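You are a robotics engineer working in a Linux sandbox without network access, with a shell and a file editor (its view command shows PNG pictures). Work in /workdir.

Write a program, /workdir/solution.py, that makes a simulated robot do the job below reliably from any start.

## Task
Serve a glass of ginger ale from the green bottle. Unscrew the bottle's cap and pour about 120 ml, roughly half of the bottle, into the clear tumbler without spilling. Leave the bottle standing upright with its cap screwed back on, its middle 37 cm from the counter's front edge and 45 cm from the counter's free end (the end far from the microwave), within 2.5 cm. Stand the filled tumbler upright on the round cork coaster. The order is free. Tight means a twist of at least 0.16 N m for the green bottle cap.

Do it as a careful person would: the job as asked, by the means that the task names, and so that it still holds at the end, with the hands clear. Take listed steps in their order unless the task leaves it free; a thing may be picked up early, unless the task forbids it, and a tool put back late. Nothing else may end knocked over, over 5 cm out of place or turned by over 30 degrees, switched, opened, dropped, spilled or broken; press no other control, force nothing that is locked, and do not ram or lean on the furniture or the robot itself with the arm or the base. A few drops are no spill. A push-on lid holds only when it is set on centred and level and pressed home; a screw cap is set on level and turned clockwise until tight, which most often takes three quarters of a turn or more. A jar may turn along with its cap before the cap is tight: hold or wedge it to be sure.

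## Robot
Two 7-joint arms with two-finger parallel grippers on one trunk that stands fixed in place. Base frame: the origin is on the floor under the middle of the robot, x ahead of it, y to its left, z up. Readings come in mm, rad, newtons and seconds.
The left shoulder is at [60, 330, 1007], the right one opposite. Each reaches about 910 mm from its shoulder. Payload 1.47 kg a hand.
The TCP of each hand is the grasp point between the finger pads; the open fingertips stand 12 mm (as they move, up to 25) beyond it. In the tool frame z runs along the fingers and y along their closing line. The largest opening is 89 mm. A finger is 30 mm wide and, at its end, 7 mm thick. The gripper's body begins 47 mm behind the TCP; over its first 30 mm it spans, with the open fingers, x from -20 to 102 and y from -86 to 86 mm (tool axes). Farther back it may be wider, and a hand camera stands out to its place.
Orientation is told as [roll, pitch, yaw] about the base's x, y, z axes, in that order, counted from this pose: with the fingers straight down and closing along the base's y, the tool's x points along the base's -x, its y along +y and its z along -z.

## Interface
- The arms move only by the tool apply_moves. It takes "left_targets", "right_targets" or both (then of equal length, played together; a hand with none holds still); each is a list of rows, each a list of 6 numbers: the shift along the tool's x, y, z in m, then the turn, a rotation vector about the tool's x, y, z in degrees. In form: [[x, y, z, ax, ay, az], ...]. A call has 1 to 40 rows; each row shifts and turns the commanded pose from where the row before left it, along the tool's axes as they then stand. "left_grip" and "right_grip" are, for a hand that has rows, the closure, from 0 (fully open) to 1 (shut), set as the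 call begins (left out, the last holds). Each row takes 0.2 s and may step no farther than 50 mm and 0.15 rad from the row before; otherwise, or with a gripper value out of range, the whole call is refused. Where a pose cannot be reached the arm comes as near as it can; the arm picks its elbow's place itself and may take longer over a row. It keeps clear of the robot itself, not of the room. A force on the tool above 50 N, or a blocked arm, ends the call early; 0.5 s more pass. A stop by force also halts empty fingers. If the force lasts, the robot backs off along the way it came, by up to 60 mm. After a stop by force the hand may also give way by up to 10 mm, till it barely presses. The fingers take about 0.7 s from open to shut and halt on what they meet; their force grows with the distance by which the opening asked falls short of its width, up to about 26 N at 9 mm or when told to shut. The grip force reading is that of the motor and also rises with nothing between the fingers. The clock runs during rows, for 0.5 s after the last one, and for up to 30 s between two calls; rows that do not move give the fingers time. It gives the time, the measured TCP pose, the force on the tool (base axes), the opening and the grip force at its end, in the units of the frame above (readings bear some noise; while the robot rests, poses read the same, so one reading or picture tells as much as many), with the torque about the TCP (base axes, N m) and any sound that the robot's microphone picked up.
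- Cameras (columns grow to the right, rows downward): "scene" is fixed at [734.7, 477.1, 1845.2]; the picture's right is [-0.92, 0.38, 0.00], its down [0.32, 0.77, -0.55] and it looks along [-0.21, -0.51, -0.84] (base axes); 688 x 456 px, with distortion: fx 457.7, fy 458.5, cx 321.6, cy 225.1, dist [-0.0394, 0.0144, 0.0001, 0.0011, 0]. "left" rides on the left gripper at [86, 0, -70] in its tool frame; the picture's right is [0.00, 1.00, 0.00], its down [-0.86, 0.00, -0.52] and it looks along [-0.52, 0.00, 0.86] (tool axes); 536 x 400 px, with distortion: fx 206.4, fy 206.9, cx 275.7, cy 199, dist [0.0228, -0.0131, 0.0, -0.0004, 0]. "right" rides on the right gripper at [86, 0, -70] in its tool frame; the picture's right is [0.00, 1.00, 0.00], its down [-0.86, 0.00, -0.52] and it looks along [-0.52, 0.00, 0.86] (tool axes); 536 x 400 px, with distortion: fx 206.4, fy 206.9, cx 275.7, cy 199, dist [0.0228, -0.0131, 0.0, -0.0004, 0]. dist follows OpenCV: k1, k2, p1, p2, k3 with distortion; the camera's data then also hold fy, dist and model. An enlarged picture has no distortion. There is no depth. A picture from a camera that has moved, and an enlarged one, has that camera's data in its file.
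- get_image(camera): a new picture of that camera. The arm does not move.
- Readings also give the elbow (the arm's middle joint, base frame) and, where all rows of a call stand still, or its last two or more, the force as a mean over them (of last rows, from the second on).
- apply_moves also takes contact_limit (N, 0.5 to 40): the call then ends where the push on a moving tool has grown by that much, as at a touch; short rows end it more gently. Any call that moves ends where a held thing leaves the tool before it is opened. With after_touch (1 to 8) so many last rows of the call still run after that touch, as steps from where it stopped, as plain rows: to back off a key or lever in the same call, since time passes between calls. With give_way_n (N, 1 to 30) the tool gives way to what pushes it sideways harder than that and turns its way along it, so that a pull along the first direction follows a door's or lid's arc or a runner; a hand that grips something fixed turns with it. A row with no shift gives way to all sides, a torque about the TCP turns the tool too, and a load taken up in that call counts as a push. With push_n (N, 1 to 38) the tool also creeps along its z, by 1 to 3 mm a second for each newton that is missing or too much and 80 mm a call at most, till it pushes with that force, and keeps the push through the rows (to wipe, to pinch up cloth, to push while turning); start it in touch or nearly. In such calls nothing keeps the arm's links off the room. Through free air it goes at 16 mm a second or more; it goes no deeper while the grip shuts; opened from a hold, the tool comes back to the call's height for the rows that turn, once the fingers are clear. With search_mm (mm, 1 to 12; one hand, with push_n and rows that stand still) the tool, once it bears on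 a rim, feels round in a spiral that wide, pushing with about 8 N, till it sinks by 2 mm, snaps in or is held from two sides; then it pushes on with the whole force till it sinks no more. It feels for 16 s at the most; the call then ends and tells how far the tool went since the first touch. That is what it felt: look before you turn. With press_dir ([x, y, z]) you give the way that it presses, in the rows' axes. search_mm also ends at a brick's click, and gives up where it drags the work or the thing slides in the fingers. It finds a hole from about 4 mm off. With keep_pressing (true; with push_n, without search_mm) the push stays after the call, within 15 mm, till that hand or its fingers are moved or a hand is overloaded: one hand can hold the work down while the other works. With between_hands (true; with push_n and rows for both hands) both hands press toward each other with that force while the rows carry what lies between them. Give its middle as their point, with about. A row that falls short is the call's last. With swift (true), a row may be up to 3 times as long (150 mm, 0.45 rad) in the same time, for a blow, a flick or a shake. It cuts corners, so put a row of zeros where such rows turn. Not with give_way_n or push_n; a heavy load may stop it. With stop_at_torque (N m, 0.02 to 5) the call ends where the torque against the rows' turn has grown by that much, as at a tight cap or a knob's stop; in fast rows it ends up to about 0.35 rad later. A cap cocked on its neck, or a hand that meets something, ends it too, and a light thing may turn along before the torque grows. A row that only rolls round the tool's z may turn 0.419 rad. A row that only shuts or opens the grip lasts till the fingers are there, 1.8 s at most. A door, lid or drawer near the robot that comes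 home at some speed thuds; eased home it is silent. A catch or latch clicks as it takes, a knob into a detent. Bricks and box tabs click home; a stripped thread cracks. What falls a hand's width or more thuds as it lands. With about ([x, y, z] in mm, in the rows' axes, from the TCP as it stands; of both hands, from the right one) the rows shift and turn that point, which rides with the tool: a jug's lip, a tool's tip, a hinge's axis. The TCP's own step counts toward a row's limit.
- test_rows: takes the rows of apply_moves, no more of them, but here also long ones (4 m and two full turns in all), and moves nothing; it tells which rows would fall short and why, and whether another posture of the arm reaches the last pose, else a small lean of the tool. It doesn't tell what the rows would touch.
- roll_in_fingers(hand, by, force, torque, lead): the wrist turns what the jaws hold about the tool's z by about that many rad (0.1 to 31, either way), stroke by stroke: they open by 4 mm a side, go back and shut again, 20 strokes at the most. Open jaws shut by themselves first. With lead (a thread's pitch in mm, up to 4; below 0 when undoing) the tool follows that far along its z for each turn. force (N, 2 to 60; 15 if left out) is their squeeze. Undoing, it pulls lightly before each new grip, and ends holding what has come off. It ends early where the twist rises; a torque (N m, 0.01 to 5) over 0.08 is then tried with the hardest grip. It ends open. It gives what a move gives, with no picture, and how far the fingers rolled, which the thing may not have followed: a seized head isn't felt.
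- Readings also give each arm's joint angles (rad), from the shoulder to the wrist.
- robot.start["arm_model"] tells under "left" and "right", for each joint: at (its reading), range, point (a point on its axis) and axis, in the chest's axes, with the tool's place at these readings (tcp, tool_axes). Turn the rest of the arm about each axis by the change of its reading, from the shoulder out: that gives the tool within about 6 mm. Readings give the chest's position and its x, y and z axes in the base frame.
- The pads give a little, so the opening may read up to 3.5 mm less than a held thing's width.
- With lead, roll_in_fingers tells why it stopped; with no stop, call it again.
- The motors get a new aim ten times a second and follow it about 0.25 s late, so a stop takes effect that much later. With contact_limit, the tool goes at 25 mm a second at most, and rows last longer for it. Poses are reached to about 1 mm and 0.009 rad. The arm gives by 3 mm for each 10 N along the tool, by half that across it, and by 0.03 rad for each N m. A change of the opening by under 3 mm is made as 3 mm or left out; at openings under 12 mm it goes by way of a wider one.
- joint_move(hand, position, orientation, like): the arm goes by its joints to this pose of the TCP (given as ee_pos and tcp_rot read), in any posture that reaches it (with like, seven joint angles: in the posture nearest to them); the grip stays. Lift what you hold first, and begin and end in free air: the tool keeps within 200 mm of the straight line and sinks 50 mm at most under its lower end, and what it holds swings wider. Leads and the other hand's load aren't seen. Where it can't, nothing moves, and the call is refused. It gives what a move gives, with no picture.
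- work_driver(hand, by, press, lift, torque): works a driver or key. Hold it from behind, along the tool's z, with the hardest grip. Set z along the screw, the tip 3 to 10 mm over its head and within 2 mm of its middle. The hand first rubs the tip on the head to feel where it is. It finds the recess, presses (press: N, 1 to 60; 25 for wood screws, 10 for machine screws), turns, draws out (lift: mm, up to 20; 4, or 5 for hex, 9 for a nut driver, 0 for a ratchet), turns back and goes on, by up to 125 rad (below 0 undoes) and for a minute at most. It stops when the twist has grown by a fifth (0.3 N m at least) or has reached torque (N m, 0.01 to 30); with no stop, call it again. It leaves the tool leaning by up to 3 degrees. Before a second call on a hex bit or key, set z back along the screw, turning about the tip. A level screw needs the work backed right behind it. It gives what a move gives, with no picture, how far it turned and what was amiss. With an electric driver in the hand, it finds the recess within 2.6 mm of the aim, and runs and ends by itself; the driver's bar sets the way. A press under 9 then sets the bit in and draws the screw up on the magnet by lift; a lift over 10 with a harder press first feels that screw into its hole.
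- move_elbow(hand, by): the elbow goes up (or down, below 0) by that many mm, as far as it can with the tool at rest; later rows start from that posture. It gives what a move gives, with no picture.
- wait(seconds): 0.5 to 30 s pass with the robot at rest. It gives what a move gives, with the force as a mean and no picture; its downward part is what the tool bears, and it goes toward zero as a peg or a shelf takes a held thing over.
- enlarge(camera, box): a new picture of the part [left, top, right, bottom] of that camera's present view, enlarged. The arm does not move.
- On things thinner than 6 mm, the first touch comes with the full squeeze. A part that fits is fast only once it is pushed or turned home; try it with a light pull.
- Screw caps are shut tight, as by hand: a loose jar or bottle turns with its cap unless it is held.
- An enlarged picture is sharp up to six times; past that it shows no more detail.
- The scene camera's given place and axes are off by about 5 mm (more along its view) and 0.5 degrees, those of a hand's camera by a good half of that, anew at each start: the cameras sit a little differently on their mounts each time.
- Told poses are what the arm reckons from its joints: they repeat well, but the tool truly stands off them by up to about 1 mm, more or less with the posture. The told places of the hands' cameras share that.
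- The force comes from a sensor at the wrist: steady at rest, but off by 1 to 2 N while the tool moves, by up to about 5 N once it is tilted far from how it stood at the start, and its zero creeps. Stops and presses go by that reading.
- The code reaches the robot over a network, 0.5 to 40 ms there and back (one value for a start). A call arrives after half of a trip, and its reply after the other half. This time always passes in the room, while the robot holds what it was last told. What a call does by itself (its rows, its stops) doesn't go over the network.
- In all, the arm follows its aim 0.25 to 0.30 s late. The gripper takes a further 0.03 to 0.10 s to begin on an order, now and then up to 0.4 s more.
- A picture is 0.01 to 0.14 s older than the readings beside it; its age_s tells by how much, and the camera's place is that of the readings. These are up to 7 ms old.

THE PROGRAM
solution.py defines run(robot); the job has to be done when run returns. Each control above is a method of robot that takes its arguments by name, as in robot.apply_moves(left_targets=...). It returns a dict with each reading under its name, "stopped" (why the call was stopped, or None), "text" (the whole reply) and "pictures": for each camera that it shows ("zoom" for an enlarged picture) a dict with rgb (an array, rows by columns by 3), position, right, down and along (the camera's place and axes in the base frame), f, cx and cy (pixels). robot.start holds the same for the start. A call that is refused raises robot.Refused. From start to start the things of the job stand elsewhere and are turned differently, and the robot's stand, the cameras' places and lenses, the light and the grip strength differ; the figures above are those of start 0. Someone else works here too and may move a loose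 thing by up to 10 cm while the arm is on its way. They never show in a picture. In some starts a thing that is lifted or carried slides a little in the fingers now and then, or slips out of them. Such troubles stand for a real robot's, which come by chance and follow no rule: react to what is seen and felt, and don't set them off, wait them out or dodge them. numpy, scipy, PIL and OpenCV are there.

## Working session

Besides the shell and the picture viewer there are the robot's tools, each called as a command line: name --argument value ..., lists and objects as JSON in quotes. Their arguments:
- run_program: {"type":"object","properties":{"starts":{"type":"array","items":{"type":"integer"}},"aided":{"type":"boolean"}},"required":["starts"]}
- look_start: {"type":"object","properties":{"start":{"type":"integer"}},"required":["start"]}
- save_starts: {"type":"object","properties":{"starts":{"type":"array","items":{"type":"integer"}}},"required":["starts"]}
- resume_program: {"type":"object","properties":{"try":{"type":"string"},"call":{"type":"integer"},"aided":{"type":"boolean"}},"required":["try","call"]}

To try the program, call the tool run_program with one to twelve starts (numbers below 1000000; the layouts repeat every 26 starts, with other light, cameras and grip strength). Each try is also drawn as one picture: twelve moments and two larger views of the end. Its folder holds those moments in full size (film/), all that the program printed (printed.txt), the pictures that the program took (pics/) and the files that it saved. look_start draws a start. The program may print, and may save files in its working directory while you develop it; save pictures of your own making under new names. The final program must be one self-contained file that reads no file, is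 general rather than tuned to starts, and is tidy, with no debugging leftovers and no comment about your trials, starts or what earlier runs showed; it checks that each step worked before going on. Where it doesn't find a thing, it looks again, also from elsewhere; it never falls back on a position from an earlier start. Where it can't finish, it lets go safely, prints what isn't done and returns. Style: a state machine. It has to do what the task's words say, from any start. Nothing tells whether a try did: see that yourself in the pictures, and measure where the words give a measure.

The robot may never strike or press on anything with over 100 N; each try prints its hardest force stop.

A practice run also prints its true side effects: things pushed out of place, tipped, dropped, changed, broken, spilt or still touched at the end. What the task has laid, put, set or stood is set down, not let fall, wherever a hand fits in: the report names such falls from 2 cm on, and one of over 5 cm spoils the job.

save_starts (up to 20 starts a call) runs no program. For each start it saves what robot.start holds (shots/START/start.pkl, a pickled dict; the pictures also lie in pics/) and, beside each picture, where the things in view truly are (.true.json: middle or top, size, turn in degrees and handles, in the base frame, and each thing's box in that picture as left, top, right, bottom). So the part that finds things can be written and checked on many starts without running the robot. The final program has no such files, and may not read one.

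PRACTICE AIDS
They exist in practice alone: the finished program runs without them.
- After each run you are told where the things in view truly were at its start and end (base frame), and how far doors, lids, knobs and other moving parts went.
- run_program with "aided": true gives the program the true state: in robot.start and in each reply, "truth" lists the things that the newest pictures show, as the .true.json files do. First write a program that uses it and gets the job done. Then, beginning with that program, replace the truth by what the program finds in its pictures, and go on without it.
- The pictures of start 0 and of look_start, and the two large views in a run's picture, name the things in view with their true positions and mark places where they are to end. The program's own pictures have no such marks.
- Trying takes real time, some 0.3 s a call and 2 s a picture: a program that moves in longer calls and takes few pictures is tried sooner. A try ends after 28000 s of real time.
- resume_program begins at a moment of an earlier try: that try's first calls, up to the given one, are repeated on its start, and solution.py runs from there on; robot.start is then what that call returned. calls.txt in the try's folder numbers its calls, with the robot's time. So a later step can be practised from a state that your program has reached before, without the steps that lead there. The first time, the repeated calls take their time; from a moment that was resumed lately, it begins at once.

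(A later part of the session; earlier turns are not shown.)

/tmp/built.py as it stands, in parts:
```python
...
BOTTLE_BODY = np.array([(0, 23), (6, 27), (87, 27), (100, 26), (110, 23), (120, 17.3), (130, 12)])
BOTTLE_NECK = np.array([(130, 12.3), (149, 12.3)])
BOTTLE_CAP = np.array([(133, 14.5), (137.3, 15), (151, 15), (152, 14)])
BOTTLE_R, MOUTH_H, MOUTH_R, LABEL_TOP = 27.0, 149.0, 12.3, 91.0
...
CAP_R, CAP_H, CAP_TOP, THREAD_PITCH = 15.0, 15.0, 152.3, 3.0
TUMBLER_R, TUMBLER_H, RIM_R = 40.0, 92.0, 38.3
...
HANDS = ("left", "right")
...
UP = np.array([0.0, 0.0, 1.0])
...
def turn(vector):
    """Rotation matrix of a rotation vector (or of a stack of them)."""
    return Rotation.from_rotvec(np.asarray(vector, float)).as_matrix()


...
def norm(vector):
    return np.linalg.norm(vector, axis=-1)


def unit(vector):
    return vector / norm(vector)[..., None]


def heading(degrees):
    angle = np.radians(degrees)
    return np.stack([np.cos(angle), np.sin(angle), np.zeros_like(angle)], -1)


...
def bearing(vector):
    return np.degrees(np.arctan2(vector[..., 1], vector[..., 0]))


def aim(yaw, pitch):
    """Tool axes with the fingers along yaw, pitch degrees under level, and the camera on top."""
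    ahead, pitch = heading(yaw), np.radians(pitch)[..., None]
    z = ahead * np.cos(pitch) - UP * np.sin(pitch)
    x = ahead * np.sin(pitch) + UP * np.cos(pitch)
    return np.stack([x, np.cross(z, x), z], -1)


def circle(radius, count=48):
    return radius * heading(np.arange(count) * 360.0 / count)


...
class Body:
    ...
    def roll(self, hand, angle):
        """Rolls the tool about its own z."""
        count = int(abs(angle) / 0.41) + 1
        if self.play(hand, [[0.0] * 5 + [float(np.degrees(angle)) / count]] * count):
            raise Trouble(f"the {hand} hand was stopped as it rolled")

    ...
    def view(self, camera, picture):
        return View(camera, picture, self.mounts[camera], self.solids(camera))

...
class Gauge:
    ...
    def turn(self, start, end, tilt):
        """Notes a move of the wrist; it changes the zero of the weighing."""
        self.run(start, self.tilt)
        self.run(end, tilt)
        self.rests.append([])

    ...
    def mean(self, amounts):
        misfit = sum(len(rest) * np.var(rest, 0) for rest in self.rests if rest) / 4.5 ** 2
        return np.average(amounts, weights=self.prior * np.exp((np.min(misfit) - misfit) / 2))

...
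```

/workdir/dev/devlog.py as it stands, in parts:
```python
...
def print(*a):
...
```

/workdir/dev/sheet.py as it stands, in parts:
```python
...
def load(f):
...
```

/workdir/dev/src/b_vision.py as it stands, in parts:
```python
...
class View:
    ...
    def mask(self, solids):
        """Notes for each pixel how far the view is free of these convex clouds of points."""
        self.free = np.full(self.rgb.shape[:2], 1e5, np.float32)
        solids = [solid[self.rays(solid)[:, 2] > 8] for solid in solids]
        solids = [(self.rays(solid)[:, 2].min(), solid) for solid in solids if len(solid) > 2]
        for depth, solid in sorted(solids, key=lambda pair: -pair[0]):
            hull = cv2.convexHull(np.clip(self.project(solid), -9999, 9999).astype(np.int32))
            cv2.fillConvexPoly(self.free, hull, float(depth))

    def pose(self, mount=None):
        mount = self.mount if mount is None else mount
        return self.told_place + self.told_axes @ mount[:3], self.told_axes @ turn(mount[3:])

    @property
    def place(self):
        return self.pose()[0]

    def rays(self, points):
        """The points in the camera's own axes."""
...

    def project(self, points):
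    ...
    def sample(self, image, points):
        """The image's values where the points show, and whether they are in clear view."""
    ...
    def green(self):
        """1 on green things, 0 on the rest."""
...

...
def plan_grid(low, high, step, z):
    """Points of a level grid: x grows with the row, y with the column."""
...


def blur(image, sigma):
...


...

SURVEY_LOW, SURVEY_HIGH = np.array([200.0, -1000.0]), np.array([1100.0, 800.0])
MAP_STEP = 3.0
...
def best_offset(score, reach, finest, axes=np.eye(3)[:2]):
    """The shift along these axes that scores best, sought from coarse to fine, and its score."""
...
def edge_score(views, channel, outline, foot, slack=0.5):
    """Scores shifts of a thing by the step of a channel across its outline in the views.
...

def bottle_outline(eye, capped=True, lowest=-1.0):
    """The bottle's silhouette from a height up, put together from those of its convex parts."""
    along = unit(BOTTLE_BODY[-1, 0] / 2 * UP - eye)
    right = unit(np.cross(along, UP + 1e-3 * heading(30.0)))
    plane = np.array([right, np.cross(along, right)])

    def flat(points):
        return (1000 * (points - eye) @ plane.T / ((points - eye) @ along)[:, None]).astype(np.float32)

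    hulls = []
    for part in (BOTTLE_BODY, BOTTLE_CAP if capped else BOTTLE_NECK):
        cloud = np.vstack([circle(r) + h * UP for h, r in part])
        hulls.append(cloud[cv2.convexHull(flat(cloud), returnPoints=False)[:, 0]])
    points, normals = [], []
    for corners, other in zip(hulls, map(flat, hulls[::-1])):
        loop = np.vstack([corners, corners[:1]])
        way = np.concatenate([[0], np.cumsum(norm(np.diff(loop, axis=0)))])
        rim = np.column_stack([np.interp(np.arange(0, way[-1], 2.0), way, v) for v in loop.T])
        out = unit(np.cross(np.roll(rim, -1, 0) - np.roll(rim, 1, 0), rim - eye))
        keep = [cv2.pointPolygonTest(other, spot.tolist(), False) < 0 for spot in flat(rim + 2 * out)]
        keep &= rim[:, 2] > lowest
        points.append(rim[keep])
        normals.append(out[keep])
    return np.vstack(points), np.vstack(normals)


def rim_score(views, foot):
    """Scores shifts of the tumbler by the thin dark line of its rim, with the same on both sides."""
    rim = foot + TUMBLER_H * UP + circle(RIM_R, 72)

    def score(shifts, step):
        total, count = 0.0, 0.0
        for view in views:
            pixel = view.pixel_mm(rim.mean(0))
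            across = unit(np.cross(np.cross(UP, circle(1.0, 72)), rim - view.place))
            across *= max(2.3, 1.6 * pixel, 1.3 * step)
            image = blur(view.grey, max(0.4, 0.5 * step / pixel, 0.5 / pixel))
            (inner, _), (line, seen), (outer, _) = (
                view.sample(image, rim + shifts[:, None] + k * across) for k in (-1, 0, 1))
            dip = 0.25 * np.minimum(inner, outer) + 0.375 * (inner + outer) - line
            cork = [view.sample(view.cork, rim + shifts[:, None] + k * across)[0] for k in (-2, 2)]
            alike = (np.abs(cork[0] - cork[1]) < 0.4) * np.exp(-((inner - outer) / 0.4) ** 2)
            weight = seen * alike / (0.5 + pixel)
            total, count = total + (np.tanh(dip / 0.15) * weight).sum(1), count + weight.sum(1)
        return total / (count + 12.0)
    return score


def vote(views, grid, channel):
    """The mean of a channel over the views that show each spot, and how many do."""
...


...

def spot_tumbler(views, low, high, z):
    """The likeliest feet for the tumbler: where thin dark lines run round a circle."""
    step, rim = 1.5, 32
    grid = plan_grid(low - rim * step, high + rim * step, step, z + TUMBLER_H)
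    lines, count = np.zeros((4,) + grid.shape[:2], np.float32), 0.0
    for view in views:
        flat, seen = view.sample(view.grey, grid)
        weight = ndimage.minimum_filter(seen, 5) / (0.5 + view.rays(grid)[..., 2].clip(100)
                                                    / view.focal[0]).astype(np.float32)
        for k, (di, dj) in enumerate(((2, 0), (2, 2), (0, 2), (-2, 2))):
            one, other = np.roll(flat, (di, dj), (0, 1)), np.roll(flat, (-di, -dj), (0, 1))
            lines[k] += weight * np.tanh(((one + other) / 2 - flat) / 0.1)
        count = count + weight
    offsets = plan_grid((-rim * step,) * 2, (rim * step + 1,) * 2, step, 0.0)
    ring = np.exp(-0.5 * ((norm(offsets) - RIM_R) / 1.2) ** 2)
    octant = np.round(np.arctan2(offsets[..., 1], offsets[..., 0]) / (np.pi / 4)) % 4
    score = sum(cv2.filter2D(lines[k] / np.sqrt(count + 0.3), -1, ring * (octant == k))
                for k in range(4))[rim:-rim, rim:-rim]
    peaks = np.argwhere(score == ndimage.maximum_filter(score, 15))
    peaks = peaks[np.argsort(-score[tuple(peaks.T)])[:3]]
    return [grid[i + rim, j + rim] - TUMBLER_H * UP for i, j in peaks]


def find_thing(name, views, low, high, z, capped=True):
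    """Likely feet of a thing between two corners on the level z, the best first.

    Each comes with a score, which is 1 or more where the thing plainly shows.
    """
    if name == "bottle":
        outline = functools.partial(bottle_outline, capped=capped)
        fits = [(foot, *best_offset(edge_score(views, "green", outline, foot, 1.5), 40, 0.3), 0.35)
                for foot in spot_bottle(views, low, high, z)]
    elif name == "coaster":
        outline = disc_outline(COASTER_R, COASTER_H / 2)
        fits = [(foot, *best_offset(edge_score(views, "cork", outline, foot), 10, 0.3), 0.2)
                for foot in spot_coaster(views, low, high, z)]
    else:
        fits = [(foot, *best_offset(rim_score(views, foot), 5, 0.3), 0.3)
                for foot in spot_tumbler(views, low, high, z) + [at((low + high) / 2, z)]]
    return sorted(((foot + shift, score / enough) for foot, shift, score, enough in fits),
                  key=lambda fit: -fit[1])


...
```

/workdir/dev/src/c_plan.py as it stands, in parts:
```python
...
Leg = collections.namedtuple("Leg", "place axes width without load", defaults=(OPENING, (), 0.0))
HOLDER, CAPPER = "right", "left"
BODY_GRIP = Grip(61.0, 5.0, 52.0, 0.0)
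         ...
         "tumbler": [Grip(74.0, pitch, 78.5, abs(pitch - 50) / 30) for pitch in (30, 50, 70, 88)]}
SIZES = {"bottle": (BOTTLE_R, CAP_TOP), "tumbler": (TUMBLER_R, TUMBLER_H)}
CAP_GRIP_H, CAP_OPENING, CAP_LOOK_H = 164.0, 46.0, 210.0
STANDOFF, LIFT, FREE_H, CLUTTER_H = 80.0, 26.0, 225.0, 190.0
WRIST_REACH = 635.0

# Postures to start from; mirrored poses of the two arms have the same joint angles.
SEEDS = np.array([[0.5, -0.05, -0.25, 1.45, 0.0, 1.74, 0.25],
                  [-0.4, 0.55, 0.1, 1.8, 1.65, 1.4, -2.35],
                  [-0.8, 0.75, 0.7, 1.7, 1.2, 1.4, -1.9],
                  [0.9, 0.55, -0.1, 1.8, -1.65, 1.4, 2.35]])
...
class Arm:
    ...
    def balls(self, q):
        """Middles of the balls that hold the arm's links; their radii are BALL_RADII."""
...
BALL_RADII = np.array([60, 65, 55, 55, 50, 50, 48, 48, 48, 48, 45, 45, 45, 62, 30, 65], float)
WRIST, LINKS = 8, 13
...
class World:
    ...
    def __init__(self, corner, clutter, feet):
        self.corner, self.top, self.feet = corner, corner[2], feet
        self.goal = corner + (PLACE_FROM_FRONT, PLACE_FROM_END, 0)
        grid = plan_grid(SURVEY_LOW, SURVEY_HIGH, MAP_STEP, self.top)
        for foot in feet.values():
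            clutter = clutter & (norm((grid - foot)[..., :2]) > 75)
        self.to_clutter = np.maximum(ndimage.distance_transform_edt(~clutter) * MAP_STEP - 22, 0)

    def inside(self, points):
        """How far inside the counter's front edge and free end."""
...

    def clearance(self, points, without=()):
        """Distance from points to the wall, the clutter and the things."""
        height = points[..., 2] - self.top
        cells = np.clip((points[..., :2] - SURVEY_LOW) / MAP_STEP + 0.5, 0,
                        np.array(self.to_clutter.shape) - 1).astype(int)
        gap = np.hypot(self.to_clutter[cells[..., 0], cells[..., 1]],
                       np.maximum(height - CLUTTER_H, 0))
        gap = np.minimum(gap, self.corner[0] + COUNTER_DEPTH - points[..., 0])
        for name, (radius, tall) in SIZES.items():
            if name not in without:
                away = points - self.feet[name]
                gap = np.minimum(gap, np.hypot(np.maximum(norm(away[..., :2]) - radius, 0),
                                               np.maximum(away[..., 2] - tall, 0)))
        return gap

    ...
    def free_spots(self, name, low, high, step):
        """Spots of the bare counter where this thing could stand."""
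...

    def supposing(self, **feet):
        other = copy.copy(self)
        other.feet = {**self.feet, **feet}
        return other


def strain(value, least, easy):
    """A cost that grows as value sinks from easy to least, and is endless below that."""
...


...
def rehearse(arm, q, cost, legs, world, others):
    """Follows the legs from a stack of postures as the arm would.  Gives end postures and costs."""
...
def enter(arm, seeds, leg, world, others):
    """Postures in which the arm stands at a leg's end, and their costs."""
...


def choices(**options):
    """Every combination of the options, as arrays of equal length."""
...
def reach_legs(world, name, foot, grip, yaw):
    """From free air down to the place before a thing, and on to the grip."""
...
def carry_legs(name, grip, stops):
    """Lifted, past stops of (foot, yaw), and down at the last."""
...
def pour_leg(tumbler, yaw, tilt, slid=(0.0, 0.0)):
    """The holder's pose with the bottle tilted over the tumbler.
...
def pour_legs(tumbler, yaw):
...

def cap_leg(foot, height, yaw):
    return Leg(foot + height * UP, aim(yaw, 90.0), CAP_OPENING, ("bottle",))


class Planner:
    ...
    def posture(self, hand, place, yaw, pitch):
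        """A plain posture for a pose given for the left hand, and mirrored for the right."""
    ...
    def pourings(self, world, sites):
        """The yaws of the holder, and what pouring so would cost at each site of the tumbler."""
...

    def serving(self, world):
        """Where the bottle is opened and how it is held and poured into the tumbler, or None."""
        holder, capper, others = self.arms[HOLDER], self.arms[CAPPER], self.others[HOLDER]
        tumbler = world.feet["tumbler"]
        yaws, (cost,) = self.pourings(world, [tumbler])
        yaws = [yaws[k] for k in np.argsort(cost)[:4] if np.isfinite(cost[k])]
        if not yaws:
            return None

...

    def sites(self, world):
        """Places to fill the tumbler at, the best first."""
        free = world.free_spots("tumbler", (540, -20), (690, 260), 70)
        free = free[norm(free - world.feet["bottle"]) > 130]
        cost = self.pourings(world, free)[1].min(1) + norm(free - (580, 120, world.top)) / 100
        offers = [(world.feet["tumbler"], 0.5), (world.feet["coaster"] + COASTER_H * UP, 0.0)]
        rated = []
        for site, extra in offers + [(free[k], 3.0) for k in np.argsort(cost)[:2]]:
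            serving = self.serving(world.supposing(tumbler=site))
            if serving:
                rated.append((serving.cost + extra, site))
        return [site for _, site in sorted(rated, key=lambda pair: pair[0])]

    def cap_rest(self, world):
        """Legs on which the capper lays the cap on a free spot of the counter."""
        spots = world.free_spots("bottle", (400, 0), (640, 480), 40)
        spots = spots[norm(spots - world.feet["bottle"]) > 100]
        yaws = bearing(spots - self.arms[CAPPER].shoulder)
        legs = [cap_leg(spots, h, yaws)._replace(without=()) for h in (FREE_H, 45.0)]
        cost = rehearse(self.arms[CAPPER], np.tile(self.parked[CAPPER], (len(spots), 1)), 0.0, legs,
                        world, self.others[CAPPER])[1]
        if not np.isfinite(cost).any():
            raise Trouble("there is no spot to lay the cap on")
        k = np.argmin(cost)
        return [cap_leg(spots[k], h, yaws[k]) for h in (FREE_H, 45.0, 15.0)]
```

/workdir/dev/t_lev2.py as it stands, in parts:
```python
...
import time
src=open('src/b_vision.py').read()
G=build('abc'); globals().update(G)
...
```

```bash
cd /workdir/dev; cp -r src src_015; grep -h -o '"name": "green bottle cap".\{0,200\}' <(python3 -c "
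import json,glob
for f in glob.glob('/workdir/shots/*/pics/*.true.json')[:40]:
    for t in json.load(open(f))['things']:
        if t['name']=='green bottle cap': print(json.dumps(t))
") | head -2
python3 - <<'E'
s=open('src/b_vision.py').read()
# ---- masks
s=s.replace('''        """Notes for each pixel how far the view is free of these convex clouds of points."""
        self.free = np.full(self.rgb.shape[:2], 1e5, np.float32)
        solids = [solid[self.rays(solid)[:, 2] > 8] for solid in solids]
        solids = [(self.rays(solid)[:, 2].min(), solid) for solid in solids if len(solid) > 2]
        for depth, solid in sorted(solids, key=lambda pair: -pair[0]):
            hull = cv2.convexHull(np.clip(self.project(solid), -9999, 9999).astype(np.int32))
            cv2.fillConvexPoly(self.free, hull, float(depth))
''','''        """Notes for each pixel how far the view is free of these convex clouds of points."""
        self.free = np.full(self.rgb.shape[:2], 1e5, np.float32)
        solids = [solid[self.rays(solid)[:, 2] > 8] for solid in solids]
        solids = [(self.rays(solid)[:, 2].min(), solid) for solid in solids if len(solid) > 2]
        for depth, solid in sorted(solids, key=lambda pair: -pair[0]):
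            hull = cv2.convexHull(np.clip(self.project(solid), -9999, 9999).astype(np.int32))
            cv2.fillConvexPoly(self.free, hull, float(depth))

    def without(self, solid):
        """The same view, with one more solid taken to be in the way."""
        other = copy.copy(self)
        other.mask([solid])
        other.free = np.minimum(other.free, self.free)
        return other
''')
a=s.index('def bottle_outline'); b=s.index('def rim_score')
s=s[:a]+'''def silhouette(eye, parts):
    """The outline of a thing that is made up of convex clouds of points."""
    along = unit(parts[0].mean(0) - eye)
    right = unit(np.cross(along, UP + 1e-3 * heading(30.0)))
    plane = np.array([right, np.cross(along, right)])

    def flat(points):
        return (1000 * (points - eye) @ plane.T / ((points - eye) @ along)[:, None]).astype(np.float32)

    hulls = [cloud[cv2.convexHull(flat(cloud), returnPoints=False)[:, 0]] for cloud in parts]
    points, normals = [], []
    for corners in hulls:
        loop = np.vstack([corners, corners[:1]])
        way = np.concatenate([[0], np.cumsum(norm(np.diff(loop, axis=0)))])
        rim = np.column_stack([np.interp(np.arange(0, way[-1], 2.0), way, v) for v in loop.T])
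        out = unit(np.cross(np.roll(rim, -1, 0) - np.roll(rim, 1, 0), rim - eye))
        others = [flat(other) for other in hulls if other is not corners]
        keep = [all(cv2.pointPolygonTest(other, spot.tolist(), False) < 0 for other in others)
                for spot in flat(rim + 2 * out)]
        points.append(rim[keep])
        normals.append(out[keep])
    return np.vstack(points), np.vstack(normals)


def lathed(profile):
    return np.vstack([circle(r) + h * UP for h, r in profile])


def bottle_outline(eye, capped=True, lowest=-1.0):
    """The bottle's silhouette from a height up."""
    points, normals = silhouette(eye, [lathed(BOTTLE_BODY),
                                       lathed(BOTTLE_CAP if capped else BOTTLE_NECK)])
    return points[points[:, 2] > lowest], normals[points[:, 2] > lowest]


def cap_middle(axis):
    """Where the middle of the loose cap is from its foot, when its top faces along axis."""
    return (CAP_R + (CAP_H / 2 - CAP_R) * np.abs(axis[..., 2:])) * UP


def on_cap(axis, points):
    """Points given round the cap's middle with z towards its top, as they lie from its foot."""
    across = heading(bearing(axis) + 90)
    return cap_middle(axis) + points @ np.array([np.cross(across, axis), across, axis])


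def cap_outline(eye, axis):
    return silhouette(eye, [on_cap(axis, lathed(((-CAP_H / 2, CAP_R), (CAP_H / 2, CAP_R - 0.5))))])


'''+s[b:]
s=s.replace('''def spot_tumbler(''','''def spot_cap(views, low, high, z):
    """The likeliest feet for the loose cap: small patches of bright green."""
    grid = plan_grid(low - 30, high + 30, 2.0, z + 10)
    glow = np.minimum(vote(views, grid, "glow"), 1)
    score = (blur(glow, 4.0) - blur(glow, 14.0))[15:-15, 15:-15]
    return [grid[i + 15, j + 15] - 10 * UP for i, j in peaks_of(score, 3)]


def spot_tumbler(''')
s=s.replace('''    peaks = np.argwhere(score == ndimage.maximum_filter(score, 15))
    peaks = peaks[np.argsort(-score[tuple(peaks.T)])[:3]]
    return [grid[i + rim, j + rim] - TUMBLER_H * UP for i, j in peaks]
''','''    return [grid[i + rim, j + rim] - TUMBLER_H * UP for i, j in peaks_of(score, 3)]


def fit_cap(views, foot, step):
    """The cap's foot, score and axis, trying it flat and on its side at bearings a step apart."""
    fits = []
    for axis in [UP, *heading(np.arange(0.0, 180.0, step))]:
        score = edge_score(views, "green", functools.partial(cap_outline, axis=axis), foot, 0.6)
        fits.append((*best_offset(score, 15, 0.3), axis))
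    shift, score, axis = max(fits, key=lambda fit: fit[1])
    return foot + shift, score, axis
''')
s=s.replace('''SURVEY_LOW, SURVEY_HIGH = np''','''def peaks_of(score, count):
    peaks = np.argwhere(score == ndimage.maximum_filter(score, 15))
    return peaks[np.argsort(-score[tuple(peaks.T)])[:count]]


SURVEY_LOW, SURVEY_HIGH = np''')
s=s.replace('''    if name == "bottle":
        outline = functools.partial(bottle_outline, capped=capped)''','''    if name == "cap":
        fits = [(foot, fit[0] - foot, fit[1], 0.45) for foot in spot_cap(views, low, high, z)
                for fit in [fit_cap(views, foot, 30.0)]]
    elif name == "bottle":
        outline = functools.partial(bottle_outline, capped=capped)''')
s+='''

def cap_attitude(view, foot, guess):
    """The loose cap's foot and the way its top faces, from a near picture.

    The end that faces the eye is even if it is the top; if neither end shows, the guess decides.
    """
    foot, _, axis = fit_cap([view], foot, 5.0)
    facing = unit(view.place - foot) @ axis
    if abs(facing) < 0.4:
        return foot, axis if axis @ guess >= 0 else -axis
    axis = axis * np.sign(facing)
    return foot, axis if unevenness(view, foot, axis) < HOLLOW else -axis


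HOLLOW = 0.05


def unevenness(view, foot, axis):
    face = plan_grid((-12.0, -12.0), (12.1, 12.1), 0.5, CAP_H / 2)
    grey = view.sample(view.grey, foot + on_cap(axis, face))[0]
    return (blur(grey, 1.0) - blur(grey, 5.0))[norm(face[..., :2]) < 11].std()
'''
open('src/b_vision.py','w').write(s)

s=open('src/c_plan.py').read()
s=s.replace('''SIZES = {"bottle": (BOTTLE_R, CAP_TOP), "tumbler": (TUMBLER_R, TUMBLER_H)}
CAP_GRIP_H, CAP_OPENING, CAP_LOOK_H = 164.0, 46.0, 210.0
''','''SIZES = {"bottle": (BOTTLE_R, CAP_TOP), "tumbler": (TUMBLER_R, TUMBLER_H),
         "cap": (CAP_R + 2, 2 * CAP_R)}
CAP_GRIP_H, CAP_OPENING, CAP_LOOK_H, CAP_CARRY_H = 165.0, 46.0, 210.0, 165.0
''')
s=s.replace('''# Postures to start from;''','''# Where the loose cap's middle lies in the tool, with the fingers straight down and slanting;
# and the pitches at which it is picked up and laid down: unlike ones give it a quarter turn.
STRAIGHT_PINCH, SLANT_PINCH = (0.0, 0.0, CAP_GRIP_H - CAP_TOP + CAP_H / 2), (-9.0, 0.0, 23.2)
CAP_PITCHES = ((90.0, 90.0), (30.0, 30.0), (30.0, 120.0), (120.0, 30.0))

# Postures to start from;''')
s=s.replace('''        self.corner, self.top, self.feet = corner, corner[2], feet
''','''        self.corner, self.top, self.feet = corner, corner[2], feet
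        self.cap_axis = UP
''')
s=s.replace("            if name not in without:\n","            if name in self.feet and name not in without:\n")
s=s.replace('''    def supposing(self, **feet):
        other = copy.copy(self)
        other.feet = {**self.feet, **feet}
''','''    def supposing(self, **feet):
        """The world with things at other feet, or (None) gone."""
        other = copy.copy(self)
        other.feet = {name: foot for name, foot in {**self.feet, **feet}.items() if foot is not None}
''')
s=s.replace('''def cap_leg(foot, height, yaw):
    return Leg(foot + height * UP, aim(yaw, 90.0), CAP_OPENING, ("bottle",))
''','''def holder_legs(world, foot, first, yaw=None):
    """The holder's way to the bottle, and on through a pour at this yaw if there is one."""
    legs = [leg._replace(without=("bottle",))
            for leg in reach_legs(world, "bottle", foot, BODY_GRIP, first)]
    if yaw is not None:
        legs += carry_legs("bottle", BODY_GRIP, [(foot, first)])[:1]
        legs += pour_legs(world.feet["tumbler"], yaw)
    return legs


def neck_leg(foot, height, yaw):
    return Leg(foot + height * UP, aim(yaw, 90.0), CAP_OPENING, ("bottle",))


def pinch_leg(foot, axis, yaw, pitch, over=0.0):
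    """The pose that has the loose cap between the fingertips, or one so far over it."""
    axes, pinch = aim(yaw, pitch), STRAIGHT_PINCH if pitch == 90 else SLANT_PINCH
    return Leg(foot + cap_middle(axis) + np.multiply.outer(over, UP) - axes @ pinch, axes, CAP_OPENING)
''')
a=s.index('    def serving(self, world):'); b=s.index('    def sites(self')
s=s[:a]+'''    def serving(self, world, pouring=True):
        """Where the bottle is opened or shut, how it is held and how it is poured, or None."""
        holder, capper, others = self.arms[HOLDER], self.arms[CAPPER], self.others[HOLDER]
        world, yaws = world.supposing(cap=None), [75.0]
        if pouring:
            yaws, (cost,) = self.pourings(world, [world.feet["tumbler"]])
            yaws = [yaws[k] for k in np.argsort(cost)[:4] if np.isfinite(cost[k])]
        if not yaws:
            return None

        stations = np.vstack([world.feet["bottle"],
                              world.free_spots("bottle", (430, -240), (640, 330), 30)])
        legs = [neck_leg(stations, h, bearing(stations - capper.shoulder))
                for h in (FREE_H + 10, CAP_GRIP_H)]
        capping, merit = rehearse(capper, np.tile(self.parked[CAPPER], (len(stations), 1)), 0.0,
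                                  legs, world, self.others[CAPPER])
        near = pour_leg(world.feet["tumbler"], yaws[0], 0).place if pouring else stations[0]
        merit += norm(stations - near) / 100 + 3 * strain(world.inside(stations), 0, 150)
        merit[1:] += 8
        picks = [k for k in np.argsort(merit)[:30] if np.isfinite(merit[k])]
        if not picks:
            return None

        c = choices(seed=SEEDS[1:3], pick=picks, slant=np.arange(25, 105, 15), yaw=yaws)
        pick = c.pick.astype(int)
        foot = stations[pick]
        first = bearing(foot - holder.shoulder) + c.slant
        legs = holder_legs(world, foot, first, c.yaw if pouring else None)
        q, cost = enter(holder, c.seed, legs[0], world, others)
        held, cost = rehearse(holder, q, cost + merit[pick] + np.abs(first - c.yaw) / 60, legs[1:3],
                              world, others)
        apart = norm(holder.balls(held)[:, :, None] - capper.balls(capping[pick])[:, None, :LINKS])
        cost += 3 * strain((apart - BALL_RADII[:, None] - BALL_RADII[:LINKS]).min((1, 2)), 20, 80)
        cost = rehearse(holder, held, cost, legs[3:], world, others)[1]
        k, total = self.pick(world, HOLDER, q, cost)
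        if not np.isfinite(total):
            return None
        return types.SimpleNamespace(hand=HOLDER, grip=BODY_GRIP, station=foot[k], first=first[k],
                                     yaw=c.yaw[k] if pouring else None, posture=q[k], held=held[k],
                                     capping=capping[pick[k]], cost=total)

'''+s[b:]
a=s.index('    def cap_rest(self')
s=s[:a]+'''    def resting(self, world, serving, spots=None):
        """The best spot for the cap to wait on while the holder has the bottle, or None.

        The way between the neck and the spot passes over neither the holder nor the tumbler.
        """
        holder, capper, foot = self.arms[HOLDER], self.arms[CAPPER], serving.station
        world = world.supposing(bottle=foot, cap=None)
        if spots is None:
            spots = world.free_spots("cap", foot[:2] - 285, foot[:2] + 300, 30)
        away = spots - foot
        way = foot + np.linspace(0.2, 1, 12)[:, None, None] * away
        merit = (norm(away) / 50 + 3 * strain(world.inside(spots), 20, 140)
                 + strain(norm(way - world.feet["tumbler"]).min(0), 60, 110)
                 + strain(unit(away + 1e-6) @ heading(serving.first), -0.4, 0.2))
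        picks = [k for k in np.argsort(merit)[:50] if np.isfinite(merit[k])]
        if not picks:
            return None
        c = choices(pick=picks, slant=np.arange(-135, 136, 45), swing=(-90, 90))
        pick = c.pick.astype(int)
        spot, yaw = spots[pick], bearing(foot - capper.shoulder) + c.slant
        across = pinch_leg(spot, UP, yaw, 90.0, CAP_CARRY_H)._replace(without=("bottle",))
        q, cost = rehearse(capper, np.tile(serving.capping, (len(pick), 1)), merit[pick], [across],
                           world, self.others[CAPPER])
        cost += (np.abs(c.slant) + np.abs(c.slant + c.swing)) / 200
        legs = [pinch_leg(spot, UP, turned, 90.0, 12.0) for turned in (yaw, yaw + c.swing)]
        cost = rehearse(capper, q, cost, legs, world, holder.balls(serving.held[None])[0])[1]
        legs = holder_legs(world, foot, serving.first, serving.yaw)
        order = np.argsort(cost)
        tries = [k for k in order[np.sort(np.unique(pick[order], return_index=True)[1])][:8]
                 if np.isfinite(cost[k])]
        totals = [rehearse(holder, serving.posture[None], cost[k], legs, world.supposing(cap=spot[k]),
                           self.others[HOLDER])[1][0] for k in tries]
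        if not np.isfinite(totals).any():
            return None
        k = tries[np.argmin(totals)]
        return types.SimpleNamespace(spot=spot[k], yaw=yaw[k], swing=c.swing[k], cost=min(totals))

    def righting(self, world, target):
        """The best way for one hand to bring the cap nearer to lying top up at the target, or None."""
        foot, axis, best = world.feet["cap"], world.cap_axis, None
        world, lying = world.supposing(cap=None), abs(axis[2]) < 0.5
        yaws = bearing(axis) + np.arange(0, 360, 180 if lying else 30)
        spots = np.vstack([target, world.free_spots("cap", (470, -200), (700, 450), 70)])
        for hand, (first, last) in itertools.product(HANDS, CAP_PITCHES[:None if lying else -1]):
            arm, others, c = self.arms[hand], self.others[hand], choices(seed=SEEDS, yaw=yaws)
            entry, near = (pinch_leg(foot, axis, c.yaw, first, over) for over in (FREE_H - 25, 15.0))
            start, cost = enter(arm, c.seed, entry, world, others)
            q, cost = rehearse(arm, start, cost, [near], world, others)
            picks = [k for k in np.argsort(cost)[:5] if np.isfinite(cost[k])]
            if not picks:
                continue
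            d = choices(pick=picks, spot=spots, swing=(-90, -45, 0, 45, 90), over=(LIFT, 180.0))
            pick = d.pick.astype(int)
            yaw = c.yaw[pick]
            after = aim(yaw + d.swing, last) @ aim(yaw, first).transpose(0, 2, 1) @ axis
            cost = (cost[pick] + 15 * (1 - after[:, 2]) + norm(d.spot - target) / 40 + d.over / 30
                    + np.abs(d.swing) / 90 + 3 * strain(world.inside(d.spot), 20, 140))
            cost[np.argsort(cost)[250:]] = np.inf
            legs = [pinch_leg(foot, axis, yaw, first, d.over)]
            legs += [pinch_leg(d.spot, after, yaw + d.swing, last, over)
                     for over in (d.over, 15.0, FREE_H - 25)]
            k, total = self.pick(world, hand, start[pick],
                                 rehearse(arm, q[pick], cost, legs, world, others)[1])
            if total < (best.cost if best else np.inf):
                best = types.SimpleNamespace(hand=hand, posture=start[pick[k]], yaw=yaw[k], first=first,
                                             last=last, swing=d.swing[k], over=d.over[k],
                                             spot=d.spot[k], after=after[k], cost=total)
        return best
'''
open('src/c_plan.py','w').write(s)
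E
cat t_plan.py
```

```text
"name": "green bottle cap", "centre": [736.0, -147.0, 1070.0], "size": [30.0, 30.0, 15.0], "yaw": 74.0, "tilt": 0, "foot_top_z": [1062.0, 1077.0], "box": [188, 193, 206, 210]}
"name": "green bottle cap", "centre": [736.0, -147.0, 1070.0], "size": [30.0, 30.0, 15.0], "yaw": 74.0, "tilt": 0, "foot_top_z": [1062.0, 1077.0], "box": [285, 332, 300, 348]}
from load import *
globals().update(build('abc'))
def things(s):
    T={}
    for k in (s%26,s%26+26):
      for c in ['scene','left','right']:
        f=f'/workdir/shots/{k}/pics/000_{c}.true.json'
        if os.path.exists(f):
          for t in json.load(open(f))['things']: T.setdefault(t['name'],t)
    return T
def setup(s):
    st=pickle.load(open(f'../shots/{s}/start.pkl','rb')); T=truth(s)
    arms={h:Arm(st['arm_model'][h],st['chest position'],st['chest axes']) for h in HANDS}
    grid=plan_grid(SURVEY_LOW,SURVEY_HIGH,MAP_STEP,925.); cl=grid[...,1]>620
    cl&=grid[...,0]>T['corner'][0]
    for k,t in things(s).items():
        if 'centre' in t and t['centre'][2]>925 and not any(w in k for w in ['green','tumbler','coaster']): cl|=norm(grid[...,:2]-t['centre'][:2])<27
    w=World(at(T['corner'],925),cl,{k:at(T[k],925) for k in ['bottle','tumbler','coaster']})
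    return Planner(arms),w
def show(p): return None if p is None else {k:(np.round(v,1).tolist() if k!='hand' and k!='grip' else (v if k=='hand' else (v.height,v.pitch))) for k,v in vars(p).items() if k not in('via','posture')}
def sh(p): return None if p is None else '%s %s yaw %d->%d cost %.1f'%(p.hand,p.grip[:2],p.first,getattr(p,'last',getattr(p,'yaw',0)),p.cost)
if __name__=='__main__':
  for s in [int(a) for a in sys.argv[1:]] or range(26):
    P,w=setup(s); t=time.time()
    on=w.feet['coaster']+COASTER_H*UP
    site=P.sites(w)[0]; print(s,{k:v[:2].tolist() for k,v in w.feet.items()},'site',site)
    if norm(site-w.feet['tumbler'])>1: print('   tumbler',sh(P.transfer(w,'tumbler',site))); w=w.supposing(tumbler=site)
    sv=P.serving(w)
    if sv is None: print('   !!!! no serving'); continue
    if norm(sv.station-w.feet['bottle'])>5: print('   fetch',sh(P.transfer(w,'bottle',sv.station)))
    w=w.supposing(bottle=sv.station); sv=P.serving(w)
    print('   serve',sh(sv),sv.station,sv.posture,norm(sv.station-w.feet['bottle']))
    if norm(site-on)>1: print('   tumbler',sh(P.transfer(w,'tumbler',on))); w=w.supposing(tumbler=on)
    print('   place',sh(P.transfer(w,'bottle',w.goal)),round(time.time()-t,1))
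```

```bash
cd /workdir/dev; ls; wc -l src/*.py devlog.py; cat src/a_head.py
```

```text
devlog.py
e1.py
e2.py
e3.py
e4.py
ev.py
fitik.py
hand.py
lg.sh
lib0.py
load.py
mk.sh
mkres.py
prof.py
sheet.py
src
src_015
src_old
t_amt.py
t_ball.py
t_bot.py
t_cal.py
t_close.py
t_fill.py
t_flow.py
t_flow2.py
t_hand.py
t_hand2.py
t_lev.py
t_lev2.py
t_lev3.py
t_lev4.py
t_links.py
t_lv.py
t_neck.py
t_plan.py
t_rim.py
t_sil.py
t_tum.py
t_tum2.py
t_vis.py
vs.py
ws.py
x1.py
x2.py
x3.py
  114 src/a_head.py
  504 src/b_vision.py
  468 src/c_plan.py
  150 src/d_body.py
   76 src/d_gauge.py
  584 src/e_job.py
  123 devlog.py
 2019 total
"""Serve a glass of ginger ale: a state machine for a robot with two arms.

The tumbler is stood on the coaster.  One hand holds the bottle from the side while the other
takes the cap off and keeps it.  The pour is weighed at the wrist, the cap is screwed back on,
and the bottle is left at its place.  Lengths are in mm, in the robot's base frame.
"""
import collections
import copy
import functools
import itertools
import time
import types
import warnings

import cv2
import numpy as np
from scipy import ndimage
from scipy.optimize import least_squares
from scipy.spatial.transform import Rotation

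# What the task asks for.
PORTION_ML = 120.0
PLACE_FROM_FRONT, PLACE_FROM_END = 370.0, 450.0
TIGHT_NM = 0.16

# The things.  Heights count from a thing's foot, outlines are (height, radius).
COUNTER_HEIGHT, COUNTER_DEPTH = 925.0, 680.0
BOTTLE_BODY = np.array([(0, 23), (6, 27), (87, 27), (100, 26), (110, 23), (120, 17.3), (130, 12)])
BOTTLE_NECK = np.array([(130, 12.3), (149, 12.3)])
BOTTLE_CAP = np.array([(133, 14.5), (137.3, 15), (151, 15), (152, 14)])
BOTTLE_R, MOUTH_H, MOUTH_R, LABEL_TOP = 27.0, 149.0, 12.3, 91.0
RING_LOW, RING_TOP, RING_R = 133.0, 137.0, 14.5
CAP_R, CAP_H, CAP_TOP, THREAD_PITCH = 15.0, 15.0, 152.3, 3.0
TUMBLER_R, TUMBLER_H, RIM_R = 40.0, 92.0, 38.3
COASTER_R, COASTER_H = 50.0, 6.0

HANDS = ("left", "right")
OTHER = {"left": "right", "right": "left"}
SIDE = {"left": 1.0, "right": -1.0}
OPENING = 88.8
UP = np.array([0.0, 0.0, 1.0])
FINGERS_DOWN = np.diag([-1.0, 1.0, -1.0])


class Trouble(Exception):
    """A step has not worked."""


# ---------------------------------------------------------------------------- geometry

def turn(vector):
    """Rotation matrix of a rotation vector (or of a stack of them)."""
    return Rotation.from_rotvec(np.asarray(vector, float)).as_matrix()


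def turn_of(matrix):
    """Rotation vector of a rotation matrix (or of a stack of them)."""
    return Rotation.from_matrix(matrix).as_rotvec()


def norm(vector):
    return np.linalg.norm(vector, axis=-1)


def unit(vector):
    return vector / norm(vector)[..., None]


def heading(degrees):
    angle = np.radians(degrees)
    return np.stack([np.cos(angle), np.sin(angle), np.zeros_like(angle)], -1)


def at(xy, z):
    return np.array([xy[0], xy[1], z], float)


def bearing(vector):
    return np.degrees(np.arctan2(vector[..., 1], vector[..., 0]))


def aim(yaw, pitch):
    """Tool axes with the fingers along yaw, pitch degrees under level, and the camera on top."""
    ahead, pitch = heading(yaw), np.radians(pitch)[..., None]
    z = ahead * np.cos(pitch) - UP * np.sin(pitch)
    x = ahead * np.sin(pitch) + UP * np.cos(pitch)
    return np.stack([x, np.cross(z, x), z], -1)


def circle(radius, count=48):
    return radius * heading(np.arange(count) * 360.0 / count)


def box_points(low, high, spacing):
    """A lattice of points that fills a box."""
    ticks = [np.linspace(a, b, int(abs(b - a) // spacing) + 2) for a, b in zip(low, high)]
    return np.array(list(itertools.product(*ticks)))


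def fingertip(width):
    """How far the fingertips stand beyond the TCP at this opening."""
    return np.sqrt(55.0 ** 2 - (35.5 - (OPENING - width) / 2) ** 2) - 30.0


def hand_boxes(width):
    """Boxes in tool axes that hold the gripper at this opening; the last one is its camera."""
    half, tip = width / 2, fingertip(width)
    boxes = [((-22, -52, -90), (22, 52, -47)), ((-34, -52, -150), (34, 52, -90)),
             ((-55, -22, -122), (-30, 22, -83))]
    for s in (-1, 1):
        boxes += [((-16, s * half, tip - 42), (16, s * (half + 13), tip)),
                  ((-16, s * half, tip - 58), (16, s * (half + 26), tip - 42)),
                  ((-16, s * half, tip - 85), (16, s * (half + 42), tip - 58))]
    return boxes + [((72, -17, -100), (106, 17, -62))]
```

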